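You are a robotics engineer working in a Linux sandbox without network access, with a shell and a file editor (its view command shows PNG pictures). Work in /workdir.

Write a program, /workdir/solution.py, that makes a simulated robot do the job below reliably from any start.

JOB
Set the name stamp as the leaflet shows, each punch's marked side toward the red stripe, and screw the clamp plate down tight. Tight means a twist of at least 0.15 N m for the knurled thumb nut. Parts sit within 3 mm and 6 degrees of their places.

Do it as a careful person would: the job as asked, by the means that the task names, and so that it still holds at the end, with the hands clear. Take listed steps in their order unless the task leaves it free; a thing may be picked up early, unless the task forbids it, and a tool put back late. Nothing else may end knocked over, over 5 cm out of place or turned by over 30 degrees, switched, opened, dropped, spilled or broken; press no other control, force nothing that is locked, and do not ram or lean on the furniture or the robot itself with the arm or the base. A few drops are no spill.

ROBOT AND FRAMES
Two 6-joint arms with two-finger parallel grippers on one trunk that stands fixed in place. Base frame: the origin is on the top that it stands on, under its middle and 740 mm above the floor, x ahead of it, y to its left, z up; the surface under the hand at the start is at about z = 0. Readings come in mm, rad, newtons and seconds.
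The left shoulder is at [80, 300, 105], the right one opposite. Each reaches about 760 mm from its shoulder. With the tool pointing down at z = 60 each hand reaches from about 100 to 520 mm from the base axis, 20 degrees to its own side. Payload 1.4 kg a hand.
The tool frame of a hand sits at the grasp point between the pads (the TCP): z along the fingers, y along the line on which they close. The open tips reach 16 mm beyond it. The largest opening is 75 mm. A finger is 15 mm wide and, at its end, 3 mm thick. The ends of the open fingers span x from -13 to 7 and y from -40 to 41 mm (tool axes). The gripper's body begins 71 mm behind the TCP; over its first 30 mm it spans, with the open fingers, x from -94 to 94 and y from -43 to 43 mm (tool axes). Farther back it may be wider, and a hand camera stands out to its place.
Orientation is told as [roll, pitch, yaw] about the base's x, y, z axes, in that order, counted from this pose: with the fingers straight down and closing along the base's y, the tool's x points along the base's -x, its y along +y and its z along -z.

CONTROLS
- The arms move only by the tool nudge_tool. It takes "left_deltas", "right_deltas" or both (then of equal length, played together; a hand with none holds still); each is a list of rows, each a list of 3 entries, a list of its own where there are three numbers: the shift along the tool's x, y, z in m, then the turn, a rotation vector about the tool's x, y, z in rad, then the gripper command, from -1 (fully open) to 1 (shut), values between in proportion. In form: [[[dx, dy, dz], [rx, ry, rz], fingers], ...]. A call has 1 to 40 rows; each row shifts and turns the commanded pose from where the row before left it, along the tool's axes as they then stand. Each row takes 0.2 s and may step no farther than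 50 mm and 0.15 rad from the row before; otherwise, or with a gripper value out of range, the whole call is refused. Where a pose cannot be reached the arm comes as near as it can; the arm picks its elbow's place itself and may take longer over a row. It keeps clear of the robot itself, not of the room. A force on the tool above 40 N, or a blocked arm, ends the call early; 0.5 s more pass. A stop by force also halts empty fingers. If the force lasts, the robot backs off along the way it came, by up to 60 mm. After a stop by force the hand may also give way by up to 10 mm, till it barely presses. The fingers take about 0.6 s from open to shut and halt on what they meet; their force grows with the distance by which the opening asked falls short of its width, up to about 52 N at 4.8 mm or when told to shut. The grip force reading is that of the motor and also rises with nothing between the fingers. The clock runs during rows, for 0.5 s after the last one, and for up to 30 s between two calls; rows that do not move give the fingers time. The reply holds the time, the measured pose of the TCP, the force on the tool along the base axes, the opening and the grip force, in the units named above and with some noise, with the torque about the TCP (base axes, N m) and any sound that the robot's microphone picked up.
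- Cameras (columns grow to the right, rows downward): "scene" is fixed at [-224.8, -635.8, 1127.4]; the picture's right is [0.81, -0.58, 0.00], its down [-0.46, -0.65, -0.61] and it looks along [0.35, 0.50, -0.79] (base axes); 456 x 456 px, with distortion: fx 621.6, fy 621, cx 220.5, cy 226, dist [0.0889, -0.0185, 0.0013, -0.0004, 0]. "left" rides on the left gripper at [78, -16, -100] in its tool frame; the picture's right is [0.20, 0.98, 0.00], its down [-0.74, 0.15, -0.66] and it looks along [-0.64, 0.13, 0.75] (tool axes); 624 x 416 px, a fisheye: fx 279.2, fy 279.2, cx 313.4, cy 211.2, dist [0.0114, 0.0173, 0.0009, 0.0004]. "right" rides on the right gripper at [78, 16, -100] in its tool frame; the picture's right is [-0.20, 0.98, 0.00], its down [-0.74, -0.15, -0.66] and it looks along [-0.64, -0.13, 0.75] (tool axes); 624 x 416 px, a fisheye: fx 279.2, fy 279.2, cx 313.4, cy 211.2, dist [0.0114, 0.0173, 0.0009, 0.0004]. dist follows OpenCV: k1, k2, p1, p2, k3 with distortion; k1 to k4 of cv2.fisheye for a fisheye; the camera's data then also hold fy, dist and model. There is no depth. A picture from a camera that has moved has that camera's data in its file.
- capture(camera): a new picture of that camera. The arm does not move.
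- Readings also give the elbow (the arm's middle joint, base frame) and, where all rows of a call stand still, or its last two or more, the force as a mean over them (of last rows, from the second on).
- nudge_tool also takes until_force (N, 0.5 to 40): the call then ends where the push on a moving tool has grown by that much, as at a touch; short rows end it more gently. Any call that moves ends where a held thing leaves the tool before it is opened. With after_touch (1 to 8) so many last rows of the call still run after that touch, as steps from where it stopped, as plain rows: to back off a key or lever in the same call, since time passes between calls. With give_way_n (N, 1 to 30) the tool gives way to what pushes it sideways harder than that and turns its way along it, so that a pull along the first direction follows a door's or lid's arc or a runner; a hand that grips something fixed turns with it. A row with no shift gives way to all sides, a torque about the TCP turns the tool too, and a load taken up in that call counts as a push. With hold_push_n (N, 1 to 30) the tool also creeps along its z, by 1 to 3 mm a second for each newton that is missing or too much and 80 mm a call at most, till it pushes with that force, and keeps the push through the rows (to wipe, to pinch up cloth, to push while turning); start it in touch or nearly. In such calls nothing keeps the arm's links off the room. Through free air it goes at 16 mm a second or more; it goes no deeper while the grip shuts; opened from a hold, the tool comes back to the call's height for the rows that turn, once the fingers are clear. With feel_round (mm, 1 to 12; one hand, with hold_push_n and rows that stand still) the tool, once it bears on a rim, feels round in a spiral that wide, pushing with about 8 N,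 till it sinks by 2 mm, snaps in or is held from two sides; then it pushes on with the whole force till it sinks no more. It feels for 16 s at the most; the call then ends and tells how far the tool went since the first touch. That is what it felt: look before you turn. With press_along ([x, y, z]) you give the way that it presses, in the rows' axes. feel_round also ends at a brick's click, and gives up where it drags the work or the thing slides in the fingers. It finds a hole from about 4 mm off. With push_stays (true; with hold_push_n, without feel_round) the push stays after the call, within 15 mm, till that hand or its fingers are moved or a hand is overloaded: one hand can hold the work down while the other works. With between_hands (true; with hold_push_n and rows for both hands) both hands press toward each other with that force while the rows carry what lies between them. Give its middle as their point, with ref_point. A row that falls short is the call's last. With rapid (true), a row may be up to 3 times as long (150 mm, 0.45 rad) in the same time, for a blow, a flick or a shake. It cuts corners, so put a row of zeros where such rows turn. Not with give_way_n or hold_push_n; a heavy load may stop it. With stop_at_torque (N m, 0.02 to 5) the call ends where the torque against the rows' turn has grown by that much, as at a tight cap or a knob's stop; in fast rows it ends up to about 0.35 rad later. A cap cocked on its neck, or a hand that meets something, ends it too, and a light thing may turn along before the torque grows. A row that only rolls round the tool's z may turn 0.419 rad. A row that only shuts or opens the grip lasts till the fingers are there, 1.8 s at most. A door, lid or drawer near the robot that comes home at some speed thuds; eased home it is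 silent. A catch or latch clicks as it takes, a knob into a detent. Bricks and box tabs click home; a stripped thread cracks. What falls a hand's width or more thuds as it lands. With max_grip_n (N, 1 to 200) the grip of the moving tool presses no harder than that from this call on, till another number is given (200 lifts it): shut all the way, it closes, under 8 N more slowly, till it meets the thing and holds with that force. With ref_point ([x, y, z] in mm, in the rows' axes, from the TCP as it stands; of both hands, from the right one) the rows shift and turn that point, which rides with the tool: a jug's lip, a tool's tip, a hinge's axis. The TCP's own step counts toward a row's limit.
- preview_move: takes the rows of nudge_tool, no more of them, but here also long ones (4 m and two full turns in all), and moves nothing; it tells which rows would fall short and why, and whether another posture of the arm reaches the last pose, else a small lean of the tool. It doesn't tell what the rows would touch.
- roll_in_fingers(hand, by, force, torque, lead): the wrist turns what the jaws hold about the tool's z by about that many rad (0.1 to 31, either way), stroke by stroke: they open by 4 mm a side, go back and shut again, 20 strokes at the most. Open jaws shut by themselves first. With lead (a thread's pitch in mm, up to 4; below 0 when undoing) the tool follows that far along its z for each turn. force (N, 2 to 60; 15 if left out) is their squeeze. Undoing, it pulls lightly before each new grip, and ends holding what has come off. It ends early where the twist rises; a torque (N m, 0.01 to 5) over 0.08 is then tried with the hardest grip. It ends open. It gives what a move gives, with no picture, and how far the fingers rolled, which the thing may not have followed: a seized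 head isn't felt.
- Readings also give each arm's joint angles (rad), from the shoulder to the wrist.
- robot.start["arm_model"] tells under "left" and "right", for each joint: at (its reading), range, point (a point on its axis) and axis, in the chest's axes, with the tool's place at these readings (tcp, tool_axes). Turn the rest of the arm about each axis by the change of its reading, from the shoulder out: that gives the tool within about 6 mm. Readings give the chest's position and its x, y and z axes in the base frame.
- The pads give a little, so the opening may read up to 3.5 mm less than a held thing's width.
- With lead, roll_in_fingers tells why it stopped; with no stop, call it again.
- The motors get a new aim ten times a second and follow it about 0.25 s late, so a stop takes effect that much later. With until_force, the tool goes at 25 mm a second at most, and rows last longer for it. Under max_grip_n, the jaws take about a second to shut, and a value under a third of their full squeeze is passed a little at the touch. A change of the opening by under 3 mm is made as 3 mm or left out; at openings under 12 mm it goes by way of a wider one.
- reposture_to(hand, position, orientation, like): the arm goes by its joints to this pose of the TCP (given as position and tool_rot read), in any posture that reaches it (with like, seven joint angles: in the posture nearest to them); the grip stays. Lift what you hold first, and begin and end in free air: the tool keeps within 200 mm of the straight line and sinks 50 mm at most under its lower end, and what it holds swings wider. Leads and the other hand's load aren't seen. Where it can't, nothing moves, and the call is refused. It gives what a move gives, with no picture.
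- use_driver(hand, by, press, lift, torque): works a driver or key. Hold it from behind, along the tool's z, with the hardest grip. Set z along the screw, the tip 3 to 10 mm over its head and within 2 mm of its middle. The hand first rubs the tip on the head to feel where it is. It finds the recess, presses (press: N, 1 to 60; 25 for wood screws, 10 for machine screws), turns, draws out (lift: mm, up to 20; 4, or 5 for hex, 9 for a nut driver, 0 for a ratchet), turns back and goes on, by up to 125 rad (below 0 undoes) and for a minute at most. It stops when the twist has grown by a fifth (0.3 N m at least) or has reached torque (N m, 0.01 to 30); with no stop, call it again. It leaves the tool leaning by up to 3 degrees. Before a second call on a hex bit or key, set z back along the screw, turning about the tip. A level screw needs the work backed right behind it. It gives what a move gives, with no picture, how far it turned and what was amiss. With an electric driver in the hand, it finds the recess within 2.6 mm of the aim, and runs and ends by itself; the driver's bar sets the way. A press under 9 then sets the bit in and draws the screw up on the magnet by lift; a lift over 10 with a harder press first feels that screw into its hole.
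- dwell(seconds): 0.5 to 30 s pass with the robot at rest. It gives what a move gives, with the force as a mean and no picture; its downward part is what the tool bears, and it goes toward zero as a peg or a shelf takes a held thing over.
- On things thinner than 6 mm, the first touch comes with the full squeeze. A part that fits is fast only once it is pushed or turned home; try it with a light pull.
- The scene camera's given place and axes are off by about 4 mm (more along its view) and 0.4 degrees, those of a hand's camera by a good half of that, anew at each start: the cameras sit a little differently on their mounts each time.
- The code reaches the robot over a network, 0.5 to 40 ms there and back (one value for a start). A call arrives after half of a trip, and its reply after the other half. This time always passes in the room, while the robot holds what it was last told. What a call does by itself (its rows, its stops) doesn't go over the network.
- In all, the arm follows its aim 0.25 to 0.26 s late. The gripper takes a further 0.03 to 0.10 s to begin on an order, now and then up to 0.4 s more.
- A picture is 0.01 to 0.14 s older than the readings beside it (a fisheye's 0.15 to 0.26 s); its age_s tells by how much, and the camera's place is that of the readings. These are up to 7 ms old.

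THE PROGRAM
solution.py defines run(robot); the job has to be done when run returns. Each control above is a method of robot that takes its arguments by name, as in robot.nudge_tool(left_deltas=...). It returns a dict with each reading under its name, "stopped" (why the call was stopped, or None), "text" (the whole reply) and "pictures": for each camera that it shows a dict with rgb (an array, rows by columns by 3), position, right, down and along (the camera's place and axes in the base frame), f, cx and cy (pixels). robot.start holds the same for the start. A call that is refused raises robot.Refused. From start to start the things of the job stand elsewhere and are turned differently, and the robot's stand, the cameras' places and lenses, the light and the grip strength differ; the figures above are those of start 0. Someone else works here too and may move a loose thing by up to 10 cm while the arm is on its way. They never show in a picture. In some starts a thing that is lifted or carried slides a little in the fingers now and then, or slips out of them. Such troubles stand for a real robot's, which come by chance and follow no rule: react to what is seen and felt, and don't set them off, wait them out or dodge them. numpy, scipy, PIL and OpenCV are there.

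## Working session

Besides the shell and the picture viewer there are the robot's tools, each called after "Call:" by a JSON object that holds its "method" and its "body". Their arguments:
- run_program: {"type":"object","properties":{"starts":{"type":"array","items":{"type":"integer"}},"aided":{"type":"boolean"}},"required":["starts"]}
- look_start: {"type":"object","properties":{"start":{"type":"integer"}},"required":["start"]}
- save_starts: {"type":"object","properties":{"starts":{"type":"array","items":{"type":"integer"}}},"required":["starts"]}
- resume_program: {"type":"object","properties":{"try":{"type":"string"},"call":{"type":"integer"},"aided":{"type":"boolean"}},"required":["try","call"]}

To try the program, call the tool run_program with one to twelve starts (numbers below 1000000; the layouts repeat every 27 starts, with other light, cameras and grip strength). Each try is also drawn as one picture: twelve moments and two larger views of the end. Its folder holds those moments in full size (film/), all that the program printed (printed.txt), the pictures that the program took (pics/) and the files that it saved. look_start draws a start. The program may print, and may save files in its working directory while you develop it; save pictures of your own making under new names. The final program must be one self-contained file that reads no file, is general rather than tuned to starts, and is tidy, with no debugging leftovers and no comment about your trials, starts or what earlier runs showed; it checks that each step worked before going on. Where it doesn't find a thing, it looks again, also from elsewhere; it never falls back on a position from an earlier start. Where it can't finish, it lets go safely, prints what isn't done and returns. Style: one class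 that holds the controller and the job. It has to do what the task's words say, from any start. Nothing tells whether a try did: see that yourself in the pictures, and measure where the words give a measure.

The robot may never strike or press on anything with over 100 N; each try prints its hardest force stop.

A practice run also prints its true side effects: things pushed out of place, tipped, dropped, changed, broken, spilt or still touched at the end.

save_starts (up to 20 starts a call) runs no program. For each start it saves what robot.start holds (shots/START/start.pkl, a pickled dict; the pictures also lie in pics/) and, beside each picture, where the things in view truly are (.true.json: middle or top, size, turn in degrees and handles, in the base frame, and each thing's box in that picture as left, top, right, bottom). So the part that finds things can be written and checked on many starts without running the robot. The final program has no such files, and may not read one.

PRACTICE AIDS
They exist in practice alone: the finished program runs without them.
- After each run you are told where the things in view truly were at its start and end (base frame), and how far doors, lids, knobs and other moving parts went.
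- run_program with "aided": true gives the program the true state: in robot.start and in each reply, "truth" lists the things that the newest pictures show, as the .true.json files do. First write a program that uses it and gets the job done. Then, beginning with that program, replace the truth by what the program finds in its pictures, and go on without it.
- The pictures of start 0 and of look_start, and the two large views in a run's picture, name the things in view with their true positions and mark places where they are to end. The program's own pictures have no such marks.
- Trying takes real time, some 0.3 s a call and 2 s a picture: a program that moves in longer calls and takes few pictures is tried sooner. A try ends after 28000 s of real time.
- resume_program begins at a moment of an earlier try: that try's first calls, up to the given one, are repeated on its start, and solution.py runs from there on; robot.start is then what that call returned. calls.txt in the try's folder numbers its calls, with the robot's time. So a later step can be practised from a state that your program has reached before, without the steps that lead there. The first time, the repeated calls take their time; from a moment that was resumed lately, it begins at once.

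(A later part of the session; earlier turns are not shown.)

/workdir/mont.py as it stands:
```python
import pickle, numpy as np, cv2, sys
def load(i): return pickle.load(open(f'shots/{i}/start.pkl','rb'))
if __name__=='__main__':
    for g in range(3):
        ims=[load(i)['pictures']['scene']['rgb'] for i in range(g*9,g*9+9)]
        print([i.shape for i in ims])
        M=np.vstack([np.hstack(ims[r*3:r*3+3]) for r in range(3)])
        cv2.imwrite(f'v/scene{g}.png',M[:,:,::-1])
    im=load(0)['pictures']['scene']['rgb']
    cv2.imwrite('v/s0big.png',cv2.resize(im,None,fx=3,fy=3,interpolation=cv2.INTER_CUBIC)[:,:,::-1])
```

View /workdir/v/s0big.png

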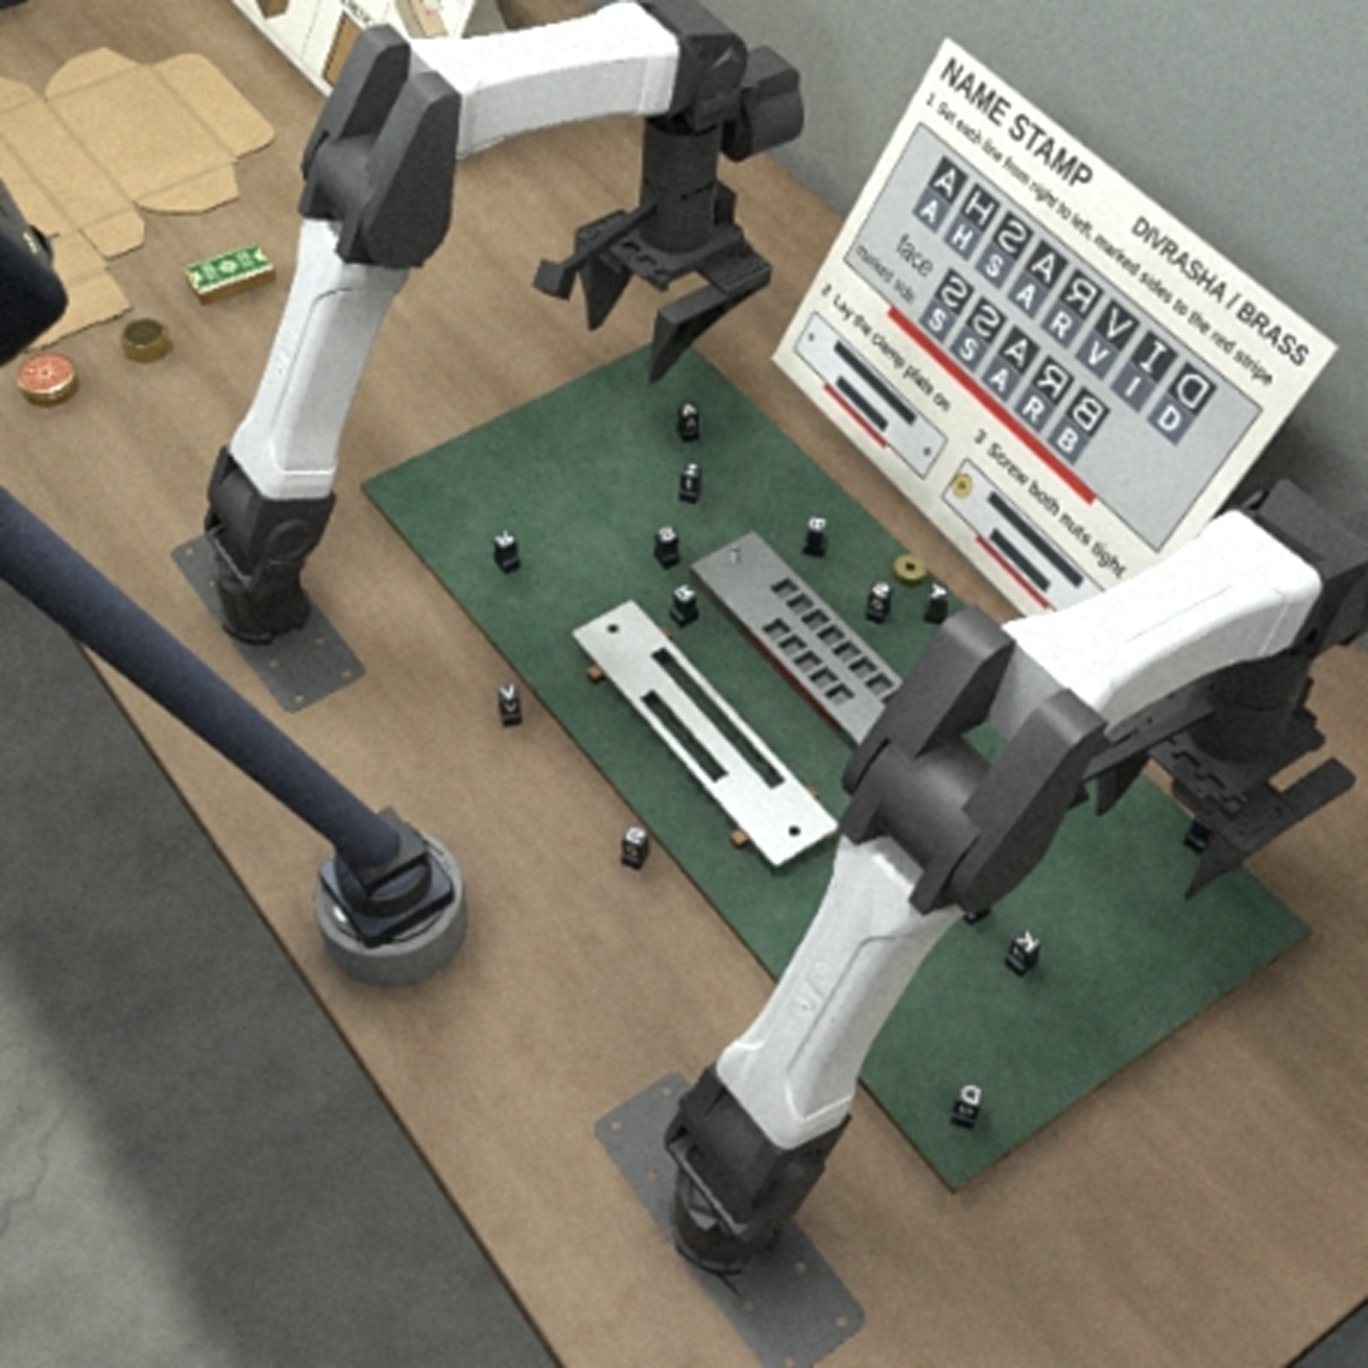

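View /workdir/v/scene0.png

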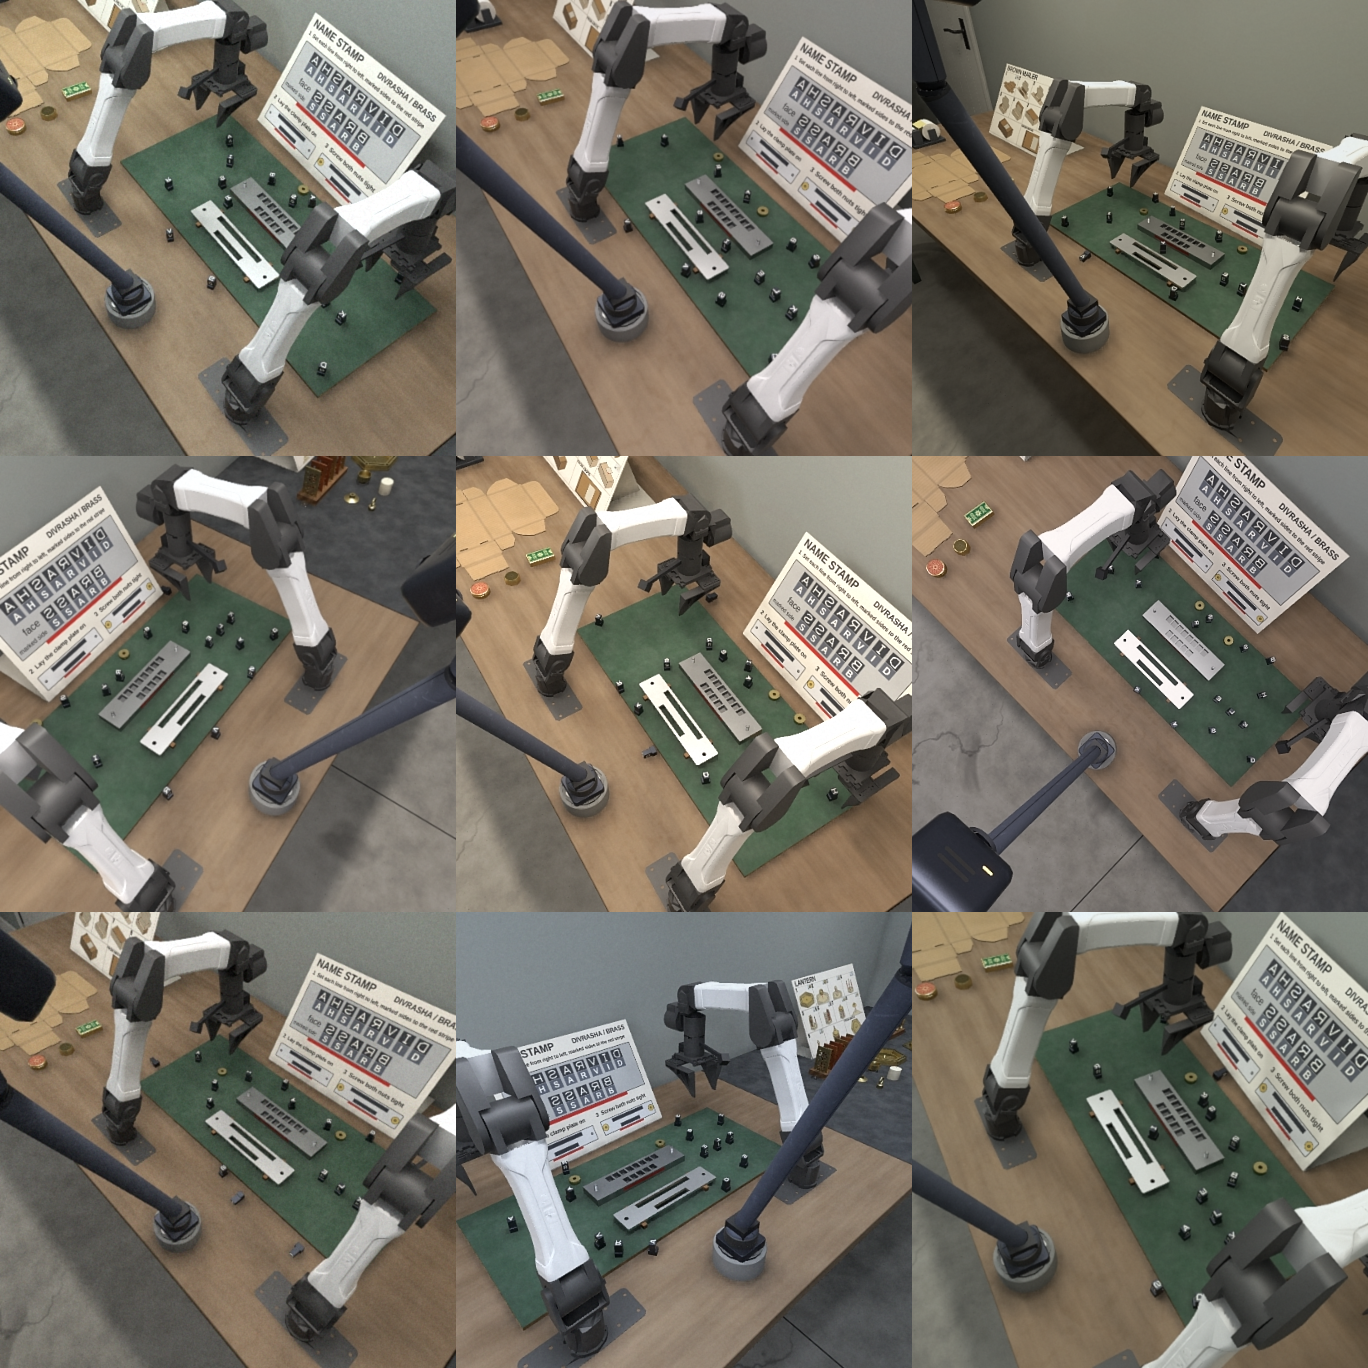

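View /workdir/v/scene1.png

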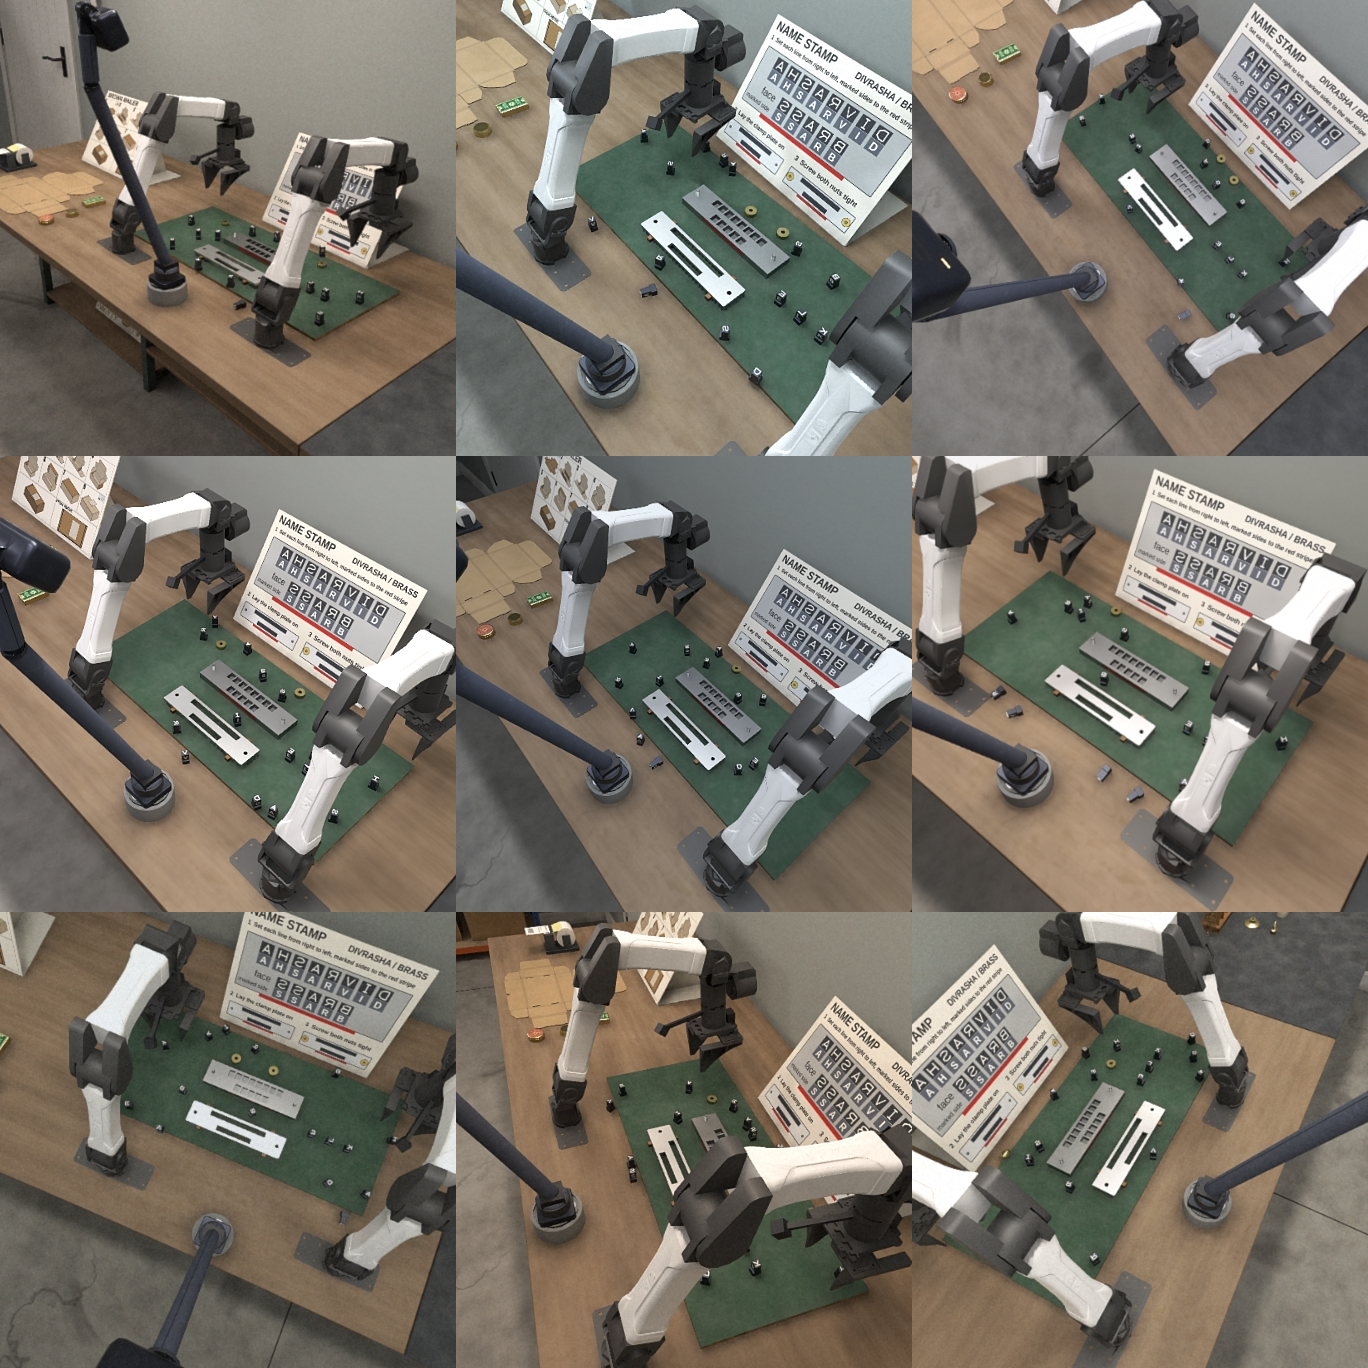

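View /workdir/v/scene2.png

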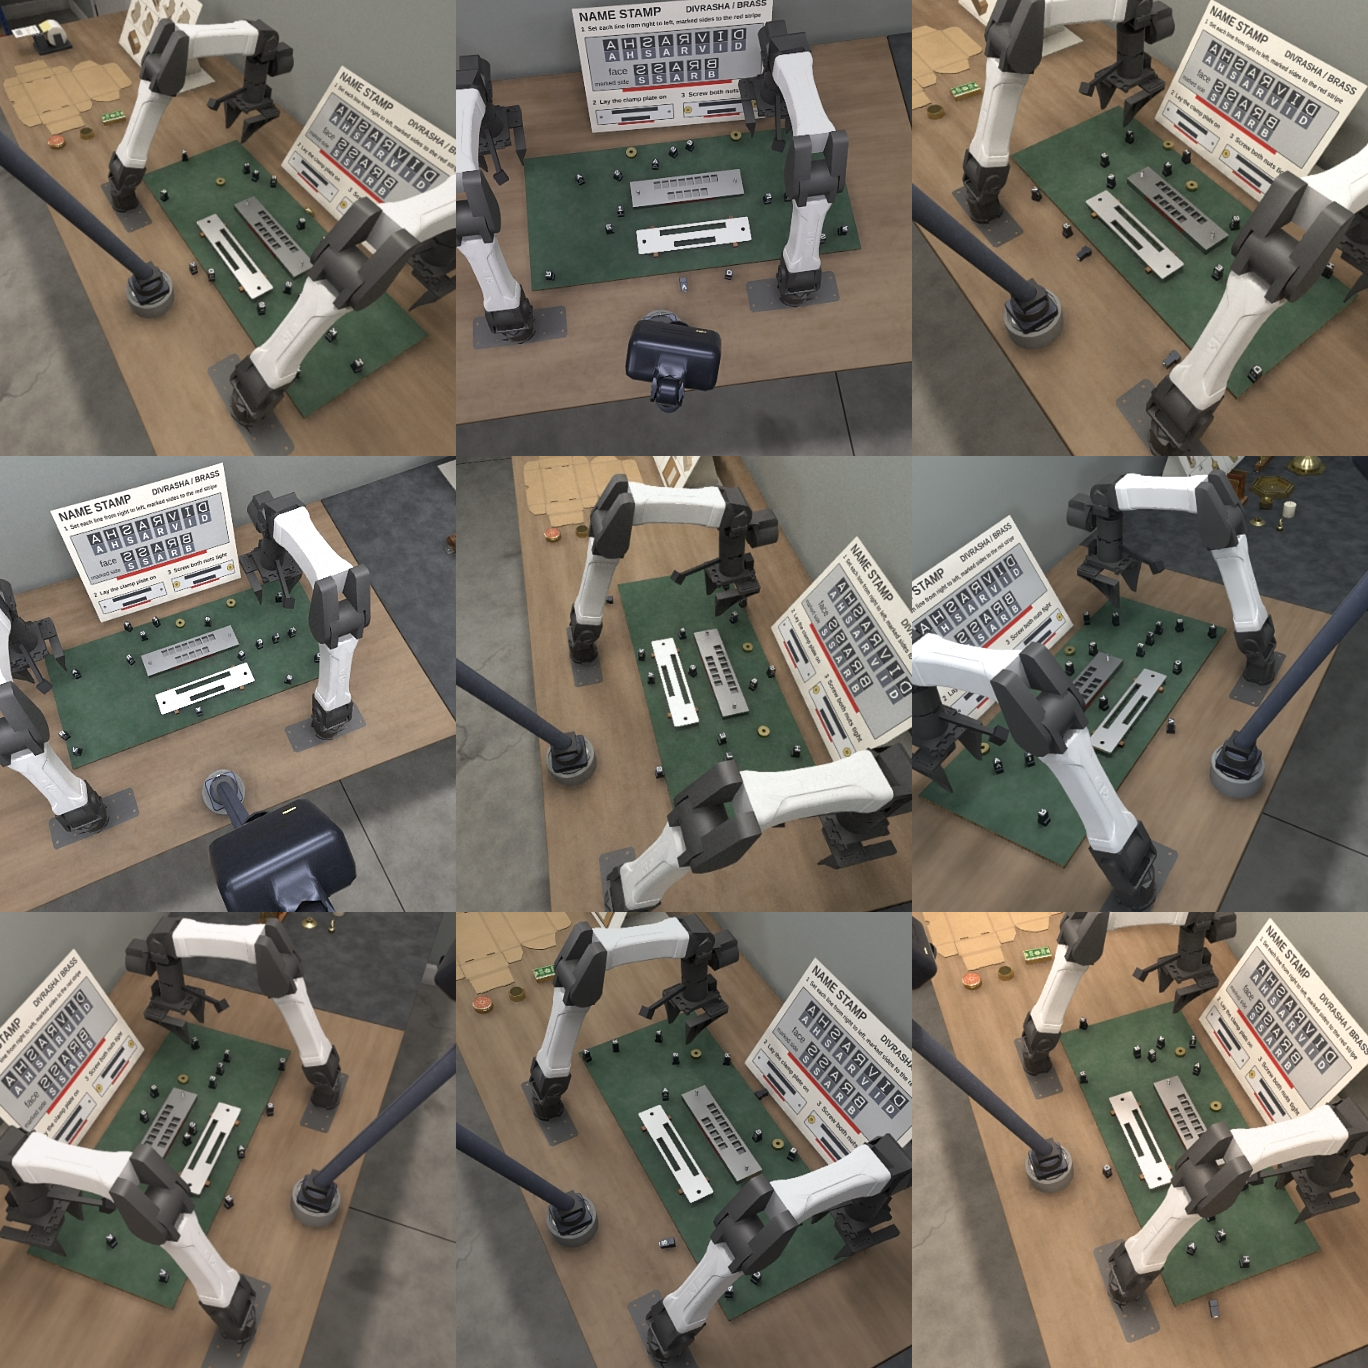

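```bash
cd /workdir; cat > tr.py <<'E'
import json
def truth(i):
    seen={}
    for c in ['scene','left','right']:
        for t in json.load(open(f'shots/{i}/pics/000_{c}.true.json'))['things']:
            seen[(t['name'],tuple(t['centre']))]=t
    return list(seen.values())
if __name__=='__main__':
  import collections
  for i in range(27):
    T=truth(i)
    print(i,dict(collections.Counter(t['name'] for t in T)))
    for t in T:
        if 'punch' not in t['name'] or t['tilt']!=0: print('    ',t['name'],t['centre'],t['size'],t['yaw'],t['tilt'],t['foot_top_z'], {k:v for k,v in t.items() if k not in ('name','centre','size','yaw','tilt','foot_top_z','box')} or '')
E
python3 tr.py
```

```text
0 {'letter punch': 12, 'clamp plate': 1, 'knurled thumb nut': 2, 'spare punch': 1}
     clamp plate [260.0, 0.0, 22.0] [254.0, 56.0, 6.0] -90.0 0 [19.0, 25.0] 
     knurled thumb nut [488.0, 32.0, 14.0] [26.0, 26.0, 10.0] 168.0 0 [9.0, 20.0] 
     knurled thumb nut [467.0, -143.0, 14.0] [26.0, 26.0, 10.0] 55.0 0 [9.0, 20.0] 
1 {'letter punch': 13, 'clamp plate': 1, 'knurled thumb nut': 2}
     clamp plate [210.0, 100.0, 22.0] [254.0, 56.0, 6.0] -90.0 0 [19.0, 25.0] 
     knurled thumb nut [428.0, 273.0, 14.0] [26.0, 26.0, 10.0] 11.0 0 [9.0, 20.0] 
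     knurled thumb nut [403.0, 63.0, 14.0] [26.0, 26.0, 10.0] -179.0 0 [9.0, 20.0] 
2 {'letter punch': 13, 'clamp plate': 1, 'knurled thumb nut': 2}
     letter punch [158.0, 193.0, 8.0] [15.0, 18.0, 31.0] 92.0 100 [-3.0, 20.0] 
     clamp plate [260.0, 50.0, 22.0] [254.0, 56.0, 6.0] -90.0 0 [19.0, 25.0] 
     knurled thumb nut [419.0, 222.0, 14.0] [26.0, 26.0, 10.0] 158.0 0 [9.0, 20.0] 
     knurled thumb nut [464.0, -95.0, 14.0] [26.0, 26.0, 10.0] -18.0 0 [9.0, 20.0] 
3 {'letter punch': 13, 'clamp plate': 1, 'knurled thumb nut': 2}
     letter punch [536.0, -320.0, 8.0] [15.0, 18.0, 31.0] 90.0 100 [-3.0, 20.0] 
     clamp plate [260.0, -50.0, 22.0] [254.0, 56.0, 6.0] -90.0 0 [19.0, 25.0] 
     knurled thumb nut [504.0, 170.0, 14.0] [26.0, 26.0, 10.0] -19.0 0 [9.0, 20.0] 
     knurled thumb nut [478.0, -86.0, 14.0] [26.0, 26.0, 10.0] -60.0 0 [9.0, 20.0] 
4 {'letter punch': 13, 'clamp plate': 1, 'knurled thumb nut': 2}
     letter punch [543.0, 330.0, 8.0] [15.0, 18.0, 31.0] 97.0 100 [-3.0, 20.0] 
     letter punch [164.0, 14.0, 8.0] [15.0, 18.0, 31.0] 180.0 90 [0.0, 15.0] 
     clamp plate [260.0, 50.0, 22.0] [254.0, 56.0, 6.0] -90.0 0 [19.0, 25.0] 
     knurled thumb nut [489.0, -14.0, 14.0] [26.0, 26.0, 10.0] 149.0 0 [9.0, 20.0] 
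     knurled thumb nut [498.0, -97.0, 14.0] [26.0, 26.0, 10.0] -145.0 0 [9.0, 20.0] 
5 {'letter punch': 13, 'clamp plate': 1, 'knurled thumb nut': 2}
     clamp plate [260.0, 50.0, 22.0] [254.0, 56.0, 6.0] -90.0 0 [19.0, 25.0] 
     knurled thumb nut [479.0, 87.0, 14.0] [26.0, 26.0, 10.0] -168.0 0 [9.0, 20.0] 
     knurled thumb nut [465.0, -39.0, 14.0] [26.0, 26.0, 10.0] -2.0 0 [9.0, 20.0] 
6 {'letter punch': 13, 'clamp plate': 1, 'knurled thumb nut': 2}
     letter punch [151.0, -203.0, 8.0] [15.0, 18.0, 31.0] 153.0 90 [0.0, 15.0] 
     letter punch [146.0, -33.0, 8.0] [15.0, 18.0, 31.0] -92.0 100 [-3.0, 20.0] 
     letter punch [279.0, 456.0, 8.0] [15.0, 18.0, 31.0] 16.0 90 [0.0, 15.0] 
     clamp plate [260.0, 50.0, 22.0] [254.0, 56.0, 6.0] -90.0 0 [19.0, 25.0] 
     knurled thumb nut [392.0, 285.0, 14.0] [26.0, 26.0, 10.0] -75.0 0 [9.0, 20.0] 
     knurled thumb nut [454.0, -83.0, 14.0] [26.0, 26.0, 10.0] -11.0 0 [9.0, 20.0] 
7 {'letter punch': 13, 'clamp plate': 1, 'knurled thumb nut': 2}
     clamp plate [210.0, 0.0, 22.0] [254.0, 56.0, 6.0] -90.0 0 [19.0, 25.0] 
     knurled thumb nut [403.0, 123.0, 14.0] [26.0, 26.0, 10.0] -81.0 0 [9.0, 20.0] 
     knurled thumb nut [389.0, -126.0, 14.0] [26.0, 26.0, 10.0] 56.0 0 [9.0, 20.0] 
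8 {'letter punch': 13, 'clamp plate': 1, 'knurled thumb nut': 2}
     letter punch [528.0, 224.0, 8.0] [15.0, 18.0, 31.0] -135.0 90 [0.0, 15.0] 
     clamp plate [260.0, 150.0, 22.0] [254.0, 56.0, 6.0] -90.0 0 [19.0, 25.0] 
     knurled thumb nut [459.0, 236.0, 14.0] [26.0, 26.0, 10.0] 65.0 0 [9.0, 20.0] 
     knurled thumb nut [458.0, -23.0, 14.0] [26.0, 26.0, 10.0] 76.0 0 [9.0, 20.0] 
9 {'letter punch': 13, 'clamp plate': 1, 'knurled thumb nut': 2}
     letter punch [102.0, -155.0, 8.0] [15.0, 18.0, 31.0] -95.0 90 [0.0, 15.0] 
     clamp plate [210.0, 0.0, 22.0] [254.0, 56.0, 6.0] -90.0 0 [19.0, 25.0] 
     knurled thumb nut [386.0, 225.0, 14.0] [26.0, 26.0, 10.0] -97.0 0 [9.0, 20.0] 
     knurled thumb nut [403.0, -155.0, 14.0] [26.0, 26.0, 10.0] 107.0 0 [9.0, 20.0] 
10 {'letter punch': 13, 'clamp plate': 1, 'knurled thumb nut': 2}
     letter punch [152.0, 95.0, 8.0] [15.0, 18.0, 31.0] -68.0 90 [0.0, 15.0] 
     clamp plate [260.0, 100.0, 22.0] [254.0, 56.0, 6.0] -90.0 0 [19.0, 25.0] 
     knurled thumb nut [447.0, 28.0, 14.0] [26.0, 26.0, 10.0] 92.0 0 [9.0, 20.0] 
     knurled thumb nut [438.0, 112.0, 14.0] [26.0, 26.0, 10.0] -135.0 0 [9.0, 20.0] 
11 {'letter punch': 13, 'clamp plate': 1, 'knurled thumb nut': 2}
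     letter punch [145.0, -215.0, 8.0] [15.0, 18.0, 31.0] -103.0 100 [-3.0, 20.0] 
     clamp plate [260.0, 50.0, 22.0] [254.0, 56.0, 6.0] -90.0 0 [19.0, 25.0] 
     knurled thumb nut [501.0, 51.0, 14.0] [26.0, 26.0, 10.0] 52.0 0 [9.0, 20.0] 
     knurled thumb nut [486.0, -19.0, 14.0] [26.0, 26.0, 10.0] 7.0 0 [9.0, 20.0] 
12 {'letter punch': 13, 'clamp plate': 1, 'knurled thumb nut': 2}
     clamp plate [210.0, 50.0, 22.0] [254.0, 56.0, 6.0] -90.0 0 [19.0, 25.0] 
     knurled thumb nut [402.0, 219.0, 14.0] [26.0, 26.0, 10.0] -79.0 0 [9.0, 20.0] 
     knurled thumb nut [426.0, -23.0, 14.0] [26.0, 26.0, 10.0] 173.0 0 [9.0, 20.0] 
13 {'letter punch': 13, 'clamp plate': 1, 'knurled thumb nut': 2}
     letter punch [105.0, -30.0, 8.0] [15.0, 18.0, 31.0] -97.0 90 [0.0, 15.0] 
     clamp plate [210.0, 0.0, 22.0] [254.0, 56.0, 6.0] -90.0 0 [19.0, 25.0] 
     knurled thumb nut [450.0, 52.0, 14.0] [26.0, 26.0, 10.0] 10.0 0 [9.0, 20.0] 
     knurled thumb nut [439.0, -228.0, 14.0] [26.0, 26.0, 10.0] -101.0 0 [9.0, 20.0] 
14 {'letter punch': 13, 'clamp plate': 1, 'knurled thumb nut': 2}
     letter punch [102.0, -179.0, 8.0] [15.0, 18.0, 31.0] 69.0 90 [0.0, 15.0] 
     letter punch [93.0, 130.0, 8.0] [15.0, 18.0, 31.0] -134.0 90 [0.0, 15.0] 
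     letter punch [105.0, 191.0, 8.0] [15.0, 18.0, 31.0] 76.0 100 [-3.0, 20.0] 
     letter punch [101.0, -105.0, 8.0] [15.0, 18.0, 31.0] -91.0 100 [-3.0, 20.0] 
     clamp plate [210.0, 0.0, 22.0] [254.0, 56.0, 6.0] -90.0 0 [19.0, 25.0] 
     knurled thumb nut [442.0, 140.0, 14.0] [26.0, 26.0, 10.0] 154.0 0 [9.0, 20.0] 
     knurled thumb nut [429.0, -200.0, 14.0] [26.0, 26.0, 10.0] 86.0 0 [9.0, 20.0] 
15 {'letter punch': 13, 'clamp plate': 1, 'knurled thumb nut': 2}
     letter punch [162.0, -279.0, 8.0] [15.0, 18.0, 31.0] 145.0 90 [0.0, 15.0] 
     clamp plate [260.0, 50.0, 22.0] [254.0, 56.0, 6.0] -90.0 0 [19.0, 25.0] 
     knurled thumb nut [443.0, 21.0, 14.0] [26.0, 26.0, 10.0] 66.0 0 [9.0, 20.0] 
     knurled thumb nut [436.0, 123.0, 14.0] [26.0, 26.0, 10.0] -11.0 0 [9.0, 20.0] 
16 {'letter punch': 13, 'clamp plate': 1, 'knurled thumb nut': 2}
     clamp plate [260.0, 50.0, 22.0] [254.0, 56.0, 6.0] -90.0 0 [19.0, 25.0] 
     knurled thumb nut [421.0, 239.0, 14.0] [26.0, 26.0, 10.0] 7.0 0 [9.0, 20.0] 
     knurled thumb nut [489.0, -150.0, 14.0] [26.0, 26.0, 10.0] -3.0 0 [9.0, 20.0] 
17 {'letter punch': 13, 'clamp plate': 1, 'knurled thumb nut': 2}
     clamp plate [210.0, -50.0, 22.0] [254.0, 56.0, 6.0] -90.0 0 [19.0, 25.0] 
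     knurled thumb nut [459.0, 97.0, 12.0] [26.0, 26.0, 10.0] 63.0 40 [-3.0, 28.0] 
     knurled thumb nut [371.0, -246.0, 14.0] [26.0, 26.0, 10.0] 3.0 0 [9.0, 20.0] 
18 {'letter punch': 13, 'clamp plate': 1, 'knurled thumb nut': 2}
     clamp plate [210.0, 0.0, 22.0] [254.0, 56.0, 6.0] -90.0 0 [19.0, 25.0] 
     knurled thumb nut [313.0, 229.0, 14.0] [26.0, 26.0, 10.0] -97.0 0 [9.0, 20.0] 
     knurled thumb nut [459.0, 20.0, 12.0] [26.0, 26.0, 10.0] 57.0 42 [-4.0, 29.0] 
19 {'letter punch': 13, 'clamp plate': 1, 'knurled thumb nut': 2}
     letter punch [105.0, -63.0, 8.0] [15.0, 18.0, 31.0] 92.0 100 [-3.0, 20.0] 
     clamp plate [210.0, -100.0, 22.0] [254.0, 56.0, 6.0] -90.0 0 [19.0, 25.0] 
     knurled thumb nut [435.0, 17.0, 14.0] [26.0, 26.0, 10.0] 73.0 0 [9.0, 20.0] 
     knurled thumb nut [447.0, -235.0, 14.0] [26.0, 26.0, 10.0] 172.0 0 [9.0, 20.0] 
20 {'letter punch': 13, 'clamp plate': 1, 'knurled thumb nut': 2}
     letter punch [155.0, 74.0, 8.0] [15.0, 18.0, 31.0] 4.0 90 [0.0, 15.0] 
     letter punch [144.0, -205.0, 8.0] [15.0, 18.0, 31.0] -80.0 90 [0.0, 15.0] 
     clamp plate [260.0, 50.0, 22.0] [254.0, 56.0, 6.0] -90.0 0 [19.0, 25.0] 
     knurled thumb nut [498.0, 215.0, 14.0] [26.0, 26.0, 10.0] -138.0 0 [9.0, 20.0] 
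     knurled thumb nut [450.0, 79.0, 14.0] [26.0, 26.0, 10.0] 10.0 0 [9.0, 20.0] 
21 {'letter punch': 13, 'clamp plate': 1, 'knurled thumb nut': 2}
     clamp plate [260.0, -50.0, 22.0] [254.0, 56.0, 6.0] -90.0 0 [19.0, 25.0] 
     knurled thumb nut [467.0, -52.0, 14.0] [26.0, 26.0, 10.0] -76.0 0 [9.0, 20.0] 
     knurled thumb nut [476.0, -207.0, 14.0] [26.0, 26.0, 10.0] -160.0 0 [9.0, 20.0] 
22 {'letter punch': 13, 'clamp plate': 1, 'knurled thumb nut': 2}
     letter punch [148.0, 467.0, 8.0] [15.0, 18.0, 31.0] 161.0 90 [0.0, 15.0] 
     clamp plate [260.0, 150.0, 22.0] [254.0, 56.0, 6.0] -90.0 0 [19.0, 25.0] 
     knurled thumb nut [467.0, 207.0, 14.0] [26.0, 26.0, 10.0] -129.0 0 [9.0, 20.0] 
     knurled thumb nut [423.0, -31.0, 14.0] [26.0, 26.0, 10.0] 4.0 0 [9.0, 20.0] 
23 {'letter punch': 13, 'clamp plate': 1, 'knurled thumb nut': 2}
     clamp plate [260.0, -50.0, 22.0] [254.0, 56.0, 6.0] -90.0 0 [19.0, 25.0] 
     knurled thumb nut [466.0, 178.0, 14.0] [26.0, 26.0, 10.0] 41.0 0 [9.0, 20.0] 
     knurled thumb nut [477.0, -160.0, 14.0] [26.0, 26.0, 10.0] -153.0 0 [9.0, 20.0] 
24 {'letter punch': 13, 'clamp plate': 1, 'knurled thumb nut': 2}
     clamp plate [260.0, -50.0, 22.0] [254.0, 56.0, 6.0] -90.0 0 [19.0, 25.0] 
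     knurled thumb nut [325.0, 132.0, 14.0] [26.0, 26.0, 10.0] 88.0 0 [9.0, 20.0] 
     knurled thumb nut [400.0, -220.0, 14.0] [26.0, 26.0, 10.0] 49.0 0 [9.0, 20.0] 
25 {'letter punch': 13, 'clamp plate': 1, 'knurled thumb nut': 2}
     letter punch [521.0, 105.0, 8.0] [15.0, 18.0, 31.0] 83.0 90 [0.0, 15.0] 
     letter punch [152.0, -128.0, 8.0] [15.0, 18.0, 31.0] 70.0 100 [-3.0, 20.0] 
     clamp plate [260.0, 50.0, 22.0] [254.0, 56.0, 6.0] -90.0 0 [19.0, 25.0] 
     knurled thumb nut [437.0, 278.0, 14.0] [26.0, 26.0, 10.0] -142.0 0 [9.0, 20.0] 
     knurled thumb nut [475.0, -34.0, 14.0] [26.0, 26.0, 10.0] -88.0 0 [9.0, 20.0] 
26 {'letter punch': 13, 'clamp plate': 1, 'knurled thumb nut': 2}
     letter punch [203.0, -401.0, 8.0] [15.0, 18.0, 31.0] -14.0 100 [-3.0, 20.0] 
     clamp plate [210.0, 0.0, 22.0] [254.0, 56.0, 6.0] -90.0 0 [19.0, 25.0] 
     knurled thumb nut [395.0, 200.0, 14.0] [26.0, 26.0, 10.0] 90.0 0 [9.0, 20.0] 
     knurled thumb nut [406.0, 21.0, 14.0] [26.0, 26.0, 10.0] 81.0 0 [9.0, 20.0] 
```

Call:
{"method": "look_start", "body": {"start": 19}}

```text
clock: 0.0
left_position: [397.8, 293.3, 112.6]
left_tool_rot: [-0.014, 0.01, 0.009]
left_contact_force: [-0.1, -0.4, -0.9]
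left_wrist_torque: [-0.03, 0.01, 0.03]
left_finger_gap: 75.0
left_gripper_force: 0.1
left_joint angles: [0.01, 0.44, 0.0, 1.339, 1.374, 1.557, 0.019]
left_elbow: [192.1, 299.1, 344.1]
right_position: [398.7, -293.9, 121.2]
right_tool_rot: [0.012, 0.018, -0.003]
right_contact_force: [0.6, -0.4, -0.3]
right_wrist_torque: [0.03, -0.03, -0.02]
right_finger_gap: 75.0
right_gripper_force: 0.0
right_joint angles: [0.01, 0.452, 0.0, 1.288, 1.419, 1.559, 0.014]
right_elbow: [195.1, -299.1, 343.1]
chest position: [0.0, -0.0, 105.1]
chest axes: [[1.0, 0.0, 0.0], [0.0, 1.0, 0.0], [0.0, 0.0, 1.0]]
pictures: runs/003_start19/pics/000_scene.png, runs/003_start19/pics/000_right.png, runs/003_start19/pics/000_left.png
```

```bash
cd /workdir; python3 - <<'E'
from mont import *
from tr import truth
for i in [0,1,19]:
    for t in sorted(truth(i),key=lambda t:t['name']): print(i,t['name'],t['centre'],t['yaw'],t['tilt'])
s=load(19)
im=s['pictures']['scene']['rgb']
cv2.imwrite('v/a.png',cv2.resize(im[0:300,100:400],None,fx=4.5,fy=4.5,interpolation=cv2.INTER_CUBIC)[:,:,::-1])
s=load(0)
im=np.vstack([s['pictures']['left']['rgb'],s['pictures']['right']['rgb']])
cv2.imwrite('v/b.png',cv2.resize(im,None,fx=2,fy=2,interpolation=cv2.INTER_CUBIC)[:,:,::-1])
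for i in range(27):
    s=load(i)
    print(i,[ (round(s['pictures'][c]['f']),round(s['pictures'][c]['cx']),round(s['pictures'][c]['cy']),s['pictures'][c]['model'],s['pictures'][c]['rgb'].shape) for c in ['left','right']], s['left_position'],s['right_position'],s['chest position'], s['chest axes'][0], s['pictures']['scene']['position'],s['pictures']['scene']['f'])
E
```

```text
0 clamp plate [260.0, 0.0, 22.0] -90.0 0
0 knurled thumb nut [488.0, 32.0, 14.0] 168.0 0
0 knurled thumb nut [467.0, -143.0, 14.0] 55.0 0
0 letter punch [223.0, -336.0, 25.0] -54.0 0
0 letter punch [398.0, 201.0, 25.0] -53.0 0
0 letter punch [160.0, 103.0, 16.0] -21.0 0
0 letter punch [318.0, 99.0, 25.0] 90.0 0
0 letter punch [342.0, 156.0, 25.0] 174.0 0
0 letter punch [493.0, -276.0, 25.0] 100.0 0
0 letter punch [437.0, 258.0, 25.0] -17.0 0
0 letter punch [444.0, 96.0, 25.0] 41.0 0
0 letter punch [236.0, 225.0, 25.0] 177.0 0
0 letter punch [477.0, -12.0, 25.0] -133.0 0
0 letter punch [165.0, -53.0, 16.0] -60.0 0
0 letter punch [442.0, 15.0, 25.0] -61.0 0
0 spare punch [326.0, -276.0, 25.0] -85.0 0
1 clamp plate [210.0, 100.0, 22.0] -90.0 0
1 knurled thumb nut [428.0, 273.0, 14.0] 11.0 0
1 knurled thumb nut [403.0, 63.0, 14.0] -179.0 0
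1 letter punch [184.0, -231.0, 25.0] 152.0 0
1 letter punch [267.0, 23.0, 25.0] -75.0 0
1 letter punch [118.0, 195.0, 16.0] -99.0 0
1 letter punch [390.0, 223.0, 25.0] -118.0 0
1 letter punch [158.0, 16.0, 25.0] -155.0 0
1 letter punch [266.0, 123.0, 25.0] -116.0 0
1 letter punch [347.0, -215.0, 25.0] 158.0 0
1 letter punch [340.0, 395.0, 25.0] 104.0 0
1 letter punch [389.0, -51.0, 25.0] -162.0 0
1 letter punch [240.0, 458.0, 25.0] 69.0 0
1 letter punch [397.0, 115.0, 25.0] -47.0 0
1 letter punch [179.0, -79.0, 25.0] -161.0 0
1 letter punch [398.0, -110.0, 25.0] 76.0 0
19 clamp plate [210.0, -100.0, 22.0] -90.0 0
19 knurled thumb nut [435.0, 17.0, 14.0] 73.0 0
19 knurled thumb nut [447.0, -235.0, 14.0] 172.0 0
19 letter punch [113.0, -165.0, 16.0] 71.0 0
19 letter punch [289.0, 57.0, 25.0] -92.0 0
19 letter punch [105.0, -63.0, 8.0] 92.0 100
19 letter punch [250.0, 86.0, 25.0] 3.0 0
19 letter punch [178.0, -434.0, 25.0] -9.0 0
19 letter punch [378.0, 54.0, 25.0] -38.0 0
19 letter punch [383.0, -373.0, 25.0] -14.0 0
19 letter punch [380.0, 142.0, 25.0] -67.0 0
19 letter punch [432.0, -122.0, 25.0] 139.0 0
19 letter punch [160.0, 226.0, 25.0] 168.0 0
19 letter punch [395.0, -36.0, 25.0] -105.0 0
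19 letter punch [166.0, -382.0, 25.0] -87.0 0
19 letter punch [420.0, -81.0, 25.0] 136.0 0
0 [(279, 313, 211, 'fisheye', (416, 624, 3)), (279, 313, 211, 'fisheye', (416, 624, 3))] [397.6, 292.8, 111.7] [398.6, -294.0, 121.4] [-0.2, -0.0, 105.1] [1.0, 0.0, 0.0] [-224.8 -635.8 1127.4] 621.6
1 [(279, 313, 211, 'fisheye', (416, 624, 3)), (279, 313, 211, 'fisheye', (416, 624, 3))] [397.5, 292.7, 113.1] [397.7, -294.2, 121.3] [-0.0, 0.0, 105.0] [1.0, 0.0, 0.0] [-152.1 -436.9  814.8] 463.0
2 [(279, 313, 211, 'fisheye', (416, 624, 3)), (279, 313, 211, 'fisheye', (416, 624, 3))] [398.6, 294.1, 112.6] [398.5, -294.8, 121.1] [0.2, 0.1, 105.0] [1.0, 0.0, 0.0] [-322.6 -460.7  676.4] 391.2
3 [(279, 313, 211, 'fisheye', (416, 624, 3)), (279, 313, 211, 'fisheye', (416, 624, 3))] [397.2, 292.8, 112.6] [398.6, -294.1, 120.9] [-0.1, -0.2, 105.0] [1.0, 0.0, 0.0] [-122.3  355.9  935. ] 472.1
4 [(279, 313, 211, 'fisheye', (416, 624, 3)), (279, 313, 211, 'fisheye', (416, 624, 3))] [398.2, 293.4, 113.6] [397.4, -293.8, 122.1] [0.1, -0.1, 105.0] [1.0, 0.0, 0.0] [-117.7 -561.7 1192. ] 600.3
5 [(279, 313, 211, 'fisheye', (416, 624, 3)), (279, 313, 211, 'fisheye', (416, 624, 3))] [394.7, 293.6, 116.1] [398.6, -294.2, 122.9] [-0.1, -0.2, 105.0] [1.0, 0.0, 0.0] [ 113.4  -12.6 1068. ] 386.1
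6 [(279, 313, 211, 'fisheye', (416, 624, 3)), (279, 313, 211, 'fisheye', (416, 624, 3))] [397.0, 293.7, 113.2] [397.9, -293.5, 121.6] [-0.1, 0.0, 104.9] [1.0, 0.0, 0.0] [-180.  -336.5  829.5] 406.5
7 [(279, 313, 211, 'fisheye', (416, 624, 3)), (279, 313, 211, 'fisheye', (416, 624, 3))] [397.0, 292.1, 112.8] [397.9, -293.4, 121.2] [0.0, -0.1, 105.0] [1.0, 0.0, 0.0] [-329.4  452.8  648.8] 416.7
8 [(279, 313, 211, 'fisheye', (416, 624, 3)), (279, 313, 211, 'fisheye', (416, 624, 3))] [398.1, 292.7, 113.2] [398.4, -293.5, 121.6] [-0.0, 0.1, 105.0] [1.0, 0.0, 0.0] [ -18.4 -427.9  886.1] 548.5
9 [(279, 313, 211, 'fisheye', (416, 624, 3)), (279, 313, 211, 'fisheye', (416, 624, 3))] [397.5, 292.6, 112.9] [397.8, -293.2, 121.3] [0.2, 0.1, 105.2] [1.0, 0.0, 0.0] [ -774.4 -1118.5   807.1] 621.6
10 [(279, 313, 211, 'fisheye', (416, 624, 3)), (279, 313, 211, 'fisheye', (416, 624, 3))] [396.9, 293.5, 114.1] [398.3, -293.8, 121.9] [0.0, -0.1, 105.0] [1.0, 0.0, 0.0] [-142.5 -358.4  846.1] 520.0
11 [(279, 313, 211, 'fisheye', (416, 624, 3)), (279, 313, 211, 'fisheye', (416, 624, 3))] [396.8, 292.8, 113.4] [398.2, -293.5, 121.3] [-0.0, 0.1, 105.0] [1.0, 0.0, 0.0] [   3.4 -165.2 1005. ] 384.1
12 [(279, 313, 211, 'fisheye', (416, 624, 3)), (279, 313, 211, 'fisheye', (416, 624, 3))] [398.4, 293.2, 113.2] [397.8, -293.5, 122.1] [-0.1, -0.0, 104.9] [1.0, 0.0, 0.0] [-348.3 -584.4 1104.4] 621.6
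13 [(279, 313, 211, 'fisheye', (416, 624, 3)), (279, 313, 211, 'fisheye', (416, 624, 3))] [397.4, 294.0, 112.0] [397.6, -293.1, 121.3] [0.1, 0.1, 105.0] [1.0, 0.0, 0.0] [-129.3 -390.2  864.9] 400.3
14 [(279, 313, 211, 'fisheye', (416, 624, 3)), (279, 313, 211, 'fisheye', (416, 624, 3))] [398.0, 293.3, 113.0] [398.9, -293.7, 121.2] [-0.0, -0.1, 105.1] [1.0, 0.0, 0.0] [-186.7 -388.1  870.8] 489.0
15 [(279, 313, 211, 'fisheye', (416, 624, 3)), (279, 313, 211, 'fisheye', (416, 624, 3))] [398.1, 292.6, 113.6] [398.0, -294.2, 121.2] [-0.1, -0.1, 105.2] [1.0, 0.0, 0.0] [  53.9    2.5 1053.7] 416.2
16 [(279, 313, 211, 'fisheye', (416, 624, 3)), (279, 313, 211, 'fisheye', (416, 624, 3))] [397.8, 293.5, 113.0] [398.8, -294.0, 121.5] [0.2, -0.1, 105.0] [1.0, 0.0, 0.0] [  63.2 -581.3  801.3] 463.3
17 [(279, 313, 211, 'fisheye', (416, 624, 3)), (279, 313, 211, 'fisheye', (416, 624, 3))] [397.7, 292.8, 111.3] [399.1, -293.0, 120.8] [0.0, 0.0, 105.1] [1.0, 0.0, 0.0] [-35.3 384.9 905.2] 441.0
18 [(279, 313, 211, 'fisheye', (416, 624, 3)), (279, 313, 211, 'fisheye', (416, 624, 3))] [398.8, 293.4, 112.3] [398.8, -293.6, 121.7] [-0.0, -0.0, 105.0] [1.0, 0.0, 0.0] [-116.3 -484.7  818.6] 416.2
19 [(279, 313, 211, 'fisheye', (416, 624, 3)), (279, 313, 211, 'fisheye', (416, 624, 3))] [397.8, 293.3, 112.6] [398.7, -293.9, 121.2] [0.0, -0.0, 105.1] [1.0, 0.0, 0.0] [-199.5   -2.4 1360.3] 621.6
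20 [(279, 313, 211, 'fisheye', (416, 624, 3)), (279, 313, 211, 'fisheye', (416, 624, 3))] [398.5, 293.9, 111.2] [398.0, -293.8, 121.0] [0.1, -0.0, 105.1] [1.0, 0.0, 0.0] [-165.9 -483.9  834. ] 522.2
21 [(279, 313, 211, 'fisheye', (416, 624, 3)), (279, 313, 211, 'fisheye', (416, 624, 3))] [398.2, 293.0, 113.3] [398.9, -293.6, 121.9] [0.1, 0.0, 104.9] [1.0, 0.0, 0.0] [ -85.    32.9 1011. ] 404.8
22 [(279, 313, 211, 'fisheye', (416, 624, 3)), (279, 313, 211, 'fisheye', (416, 624, 3))] [394.7, 292.4, 118.0] [398.5, -293.8, 121.6] [-0.1, 0.1, 104.7] [1.0, 0.0, 0.0] [ 115.6 -468.2  923. ] 459.1
23 [(279, 313, 211, 'fisheye', (416, 624, 3)), (279, 313, 211, 'fisheye', (416, 624, 3))] [397.7, 293.8, 113.4] [397.8, -292.8, 122.0] [-0.1, -0.1, 104.9] [1.0, 0.0, 0.0] [-190.5  765.3  951.9] 621.6
24 [(279, 313, 211, 'fisheye', (416, 624, 3)), (279, 313, 211, 'fisheye', (416, 624, 3))] [397.8, 292.6, 112.2] [398.4, -294.1, 121.2] [0.0, -0.1, 104.8] [1.0, 0.0, 0.0] [ -63.9  699.9 1135.7] 614.3
25 [(279, 313, 211, 'fisheye', (416, 624, 3)), (279, 313, 211, 'fisheye', (416, 624, 3))] [397.2, 292.7, 112.7] [398.7, -294.3, 121.3] [-0.2, 0.1, 105.1] [1.0, 0.0, 0.0] [ -57.6 -577.5 1193.8] 621.6
26 [(279, 313, 211, 'fisheye', (416, 624, 3)), (279, 313, 211, 'fisheye', (416, 624, 3))] [398.0, 292.3, 112.8] [398.4, -294.3, 121.2] [-0.1, -0.2, 105.1] [1.0, 0.0, 0.0] [ -70.1 -683.3 1199.4] 621.6
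```

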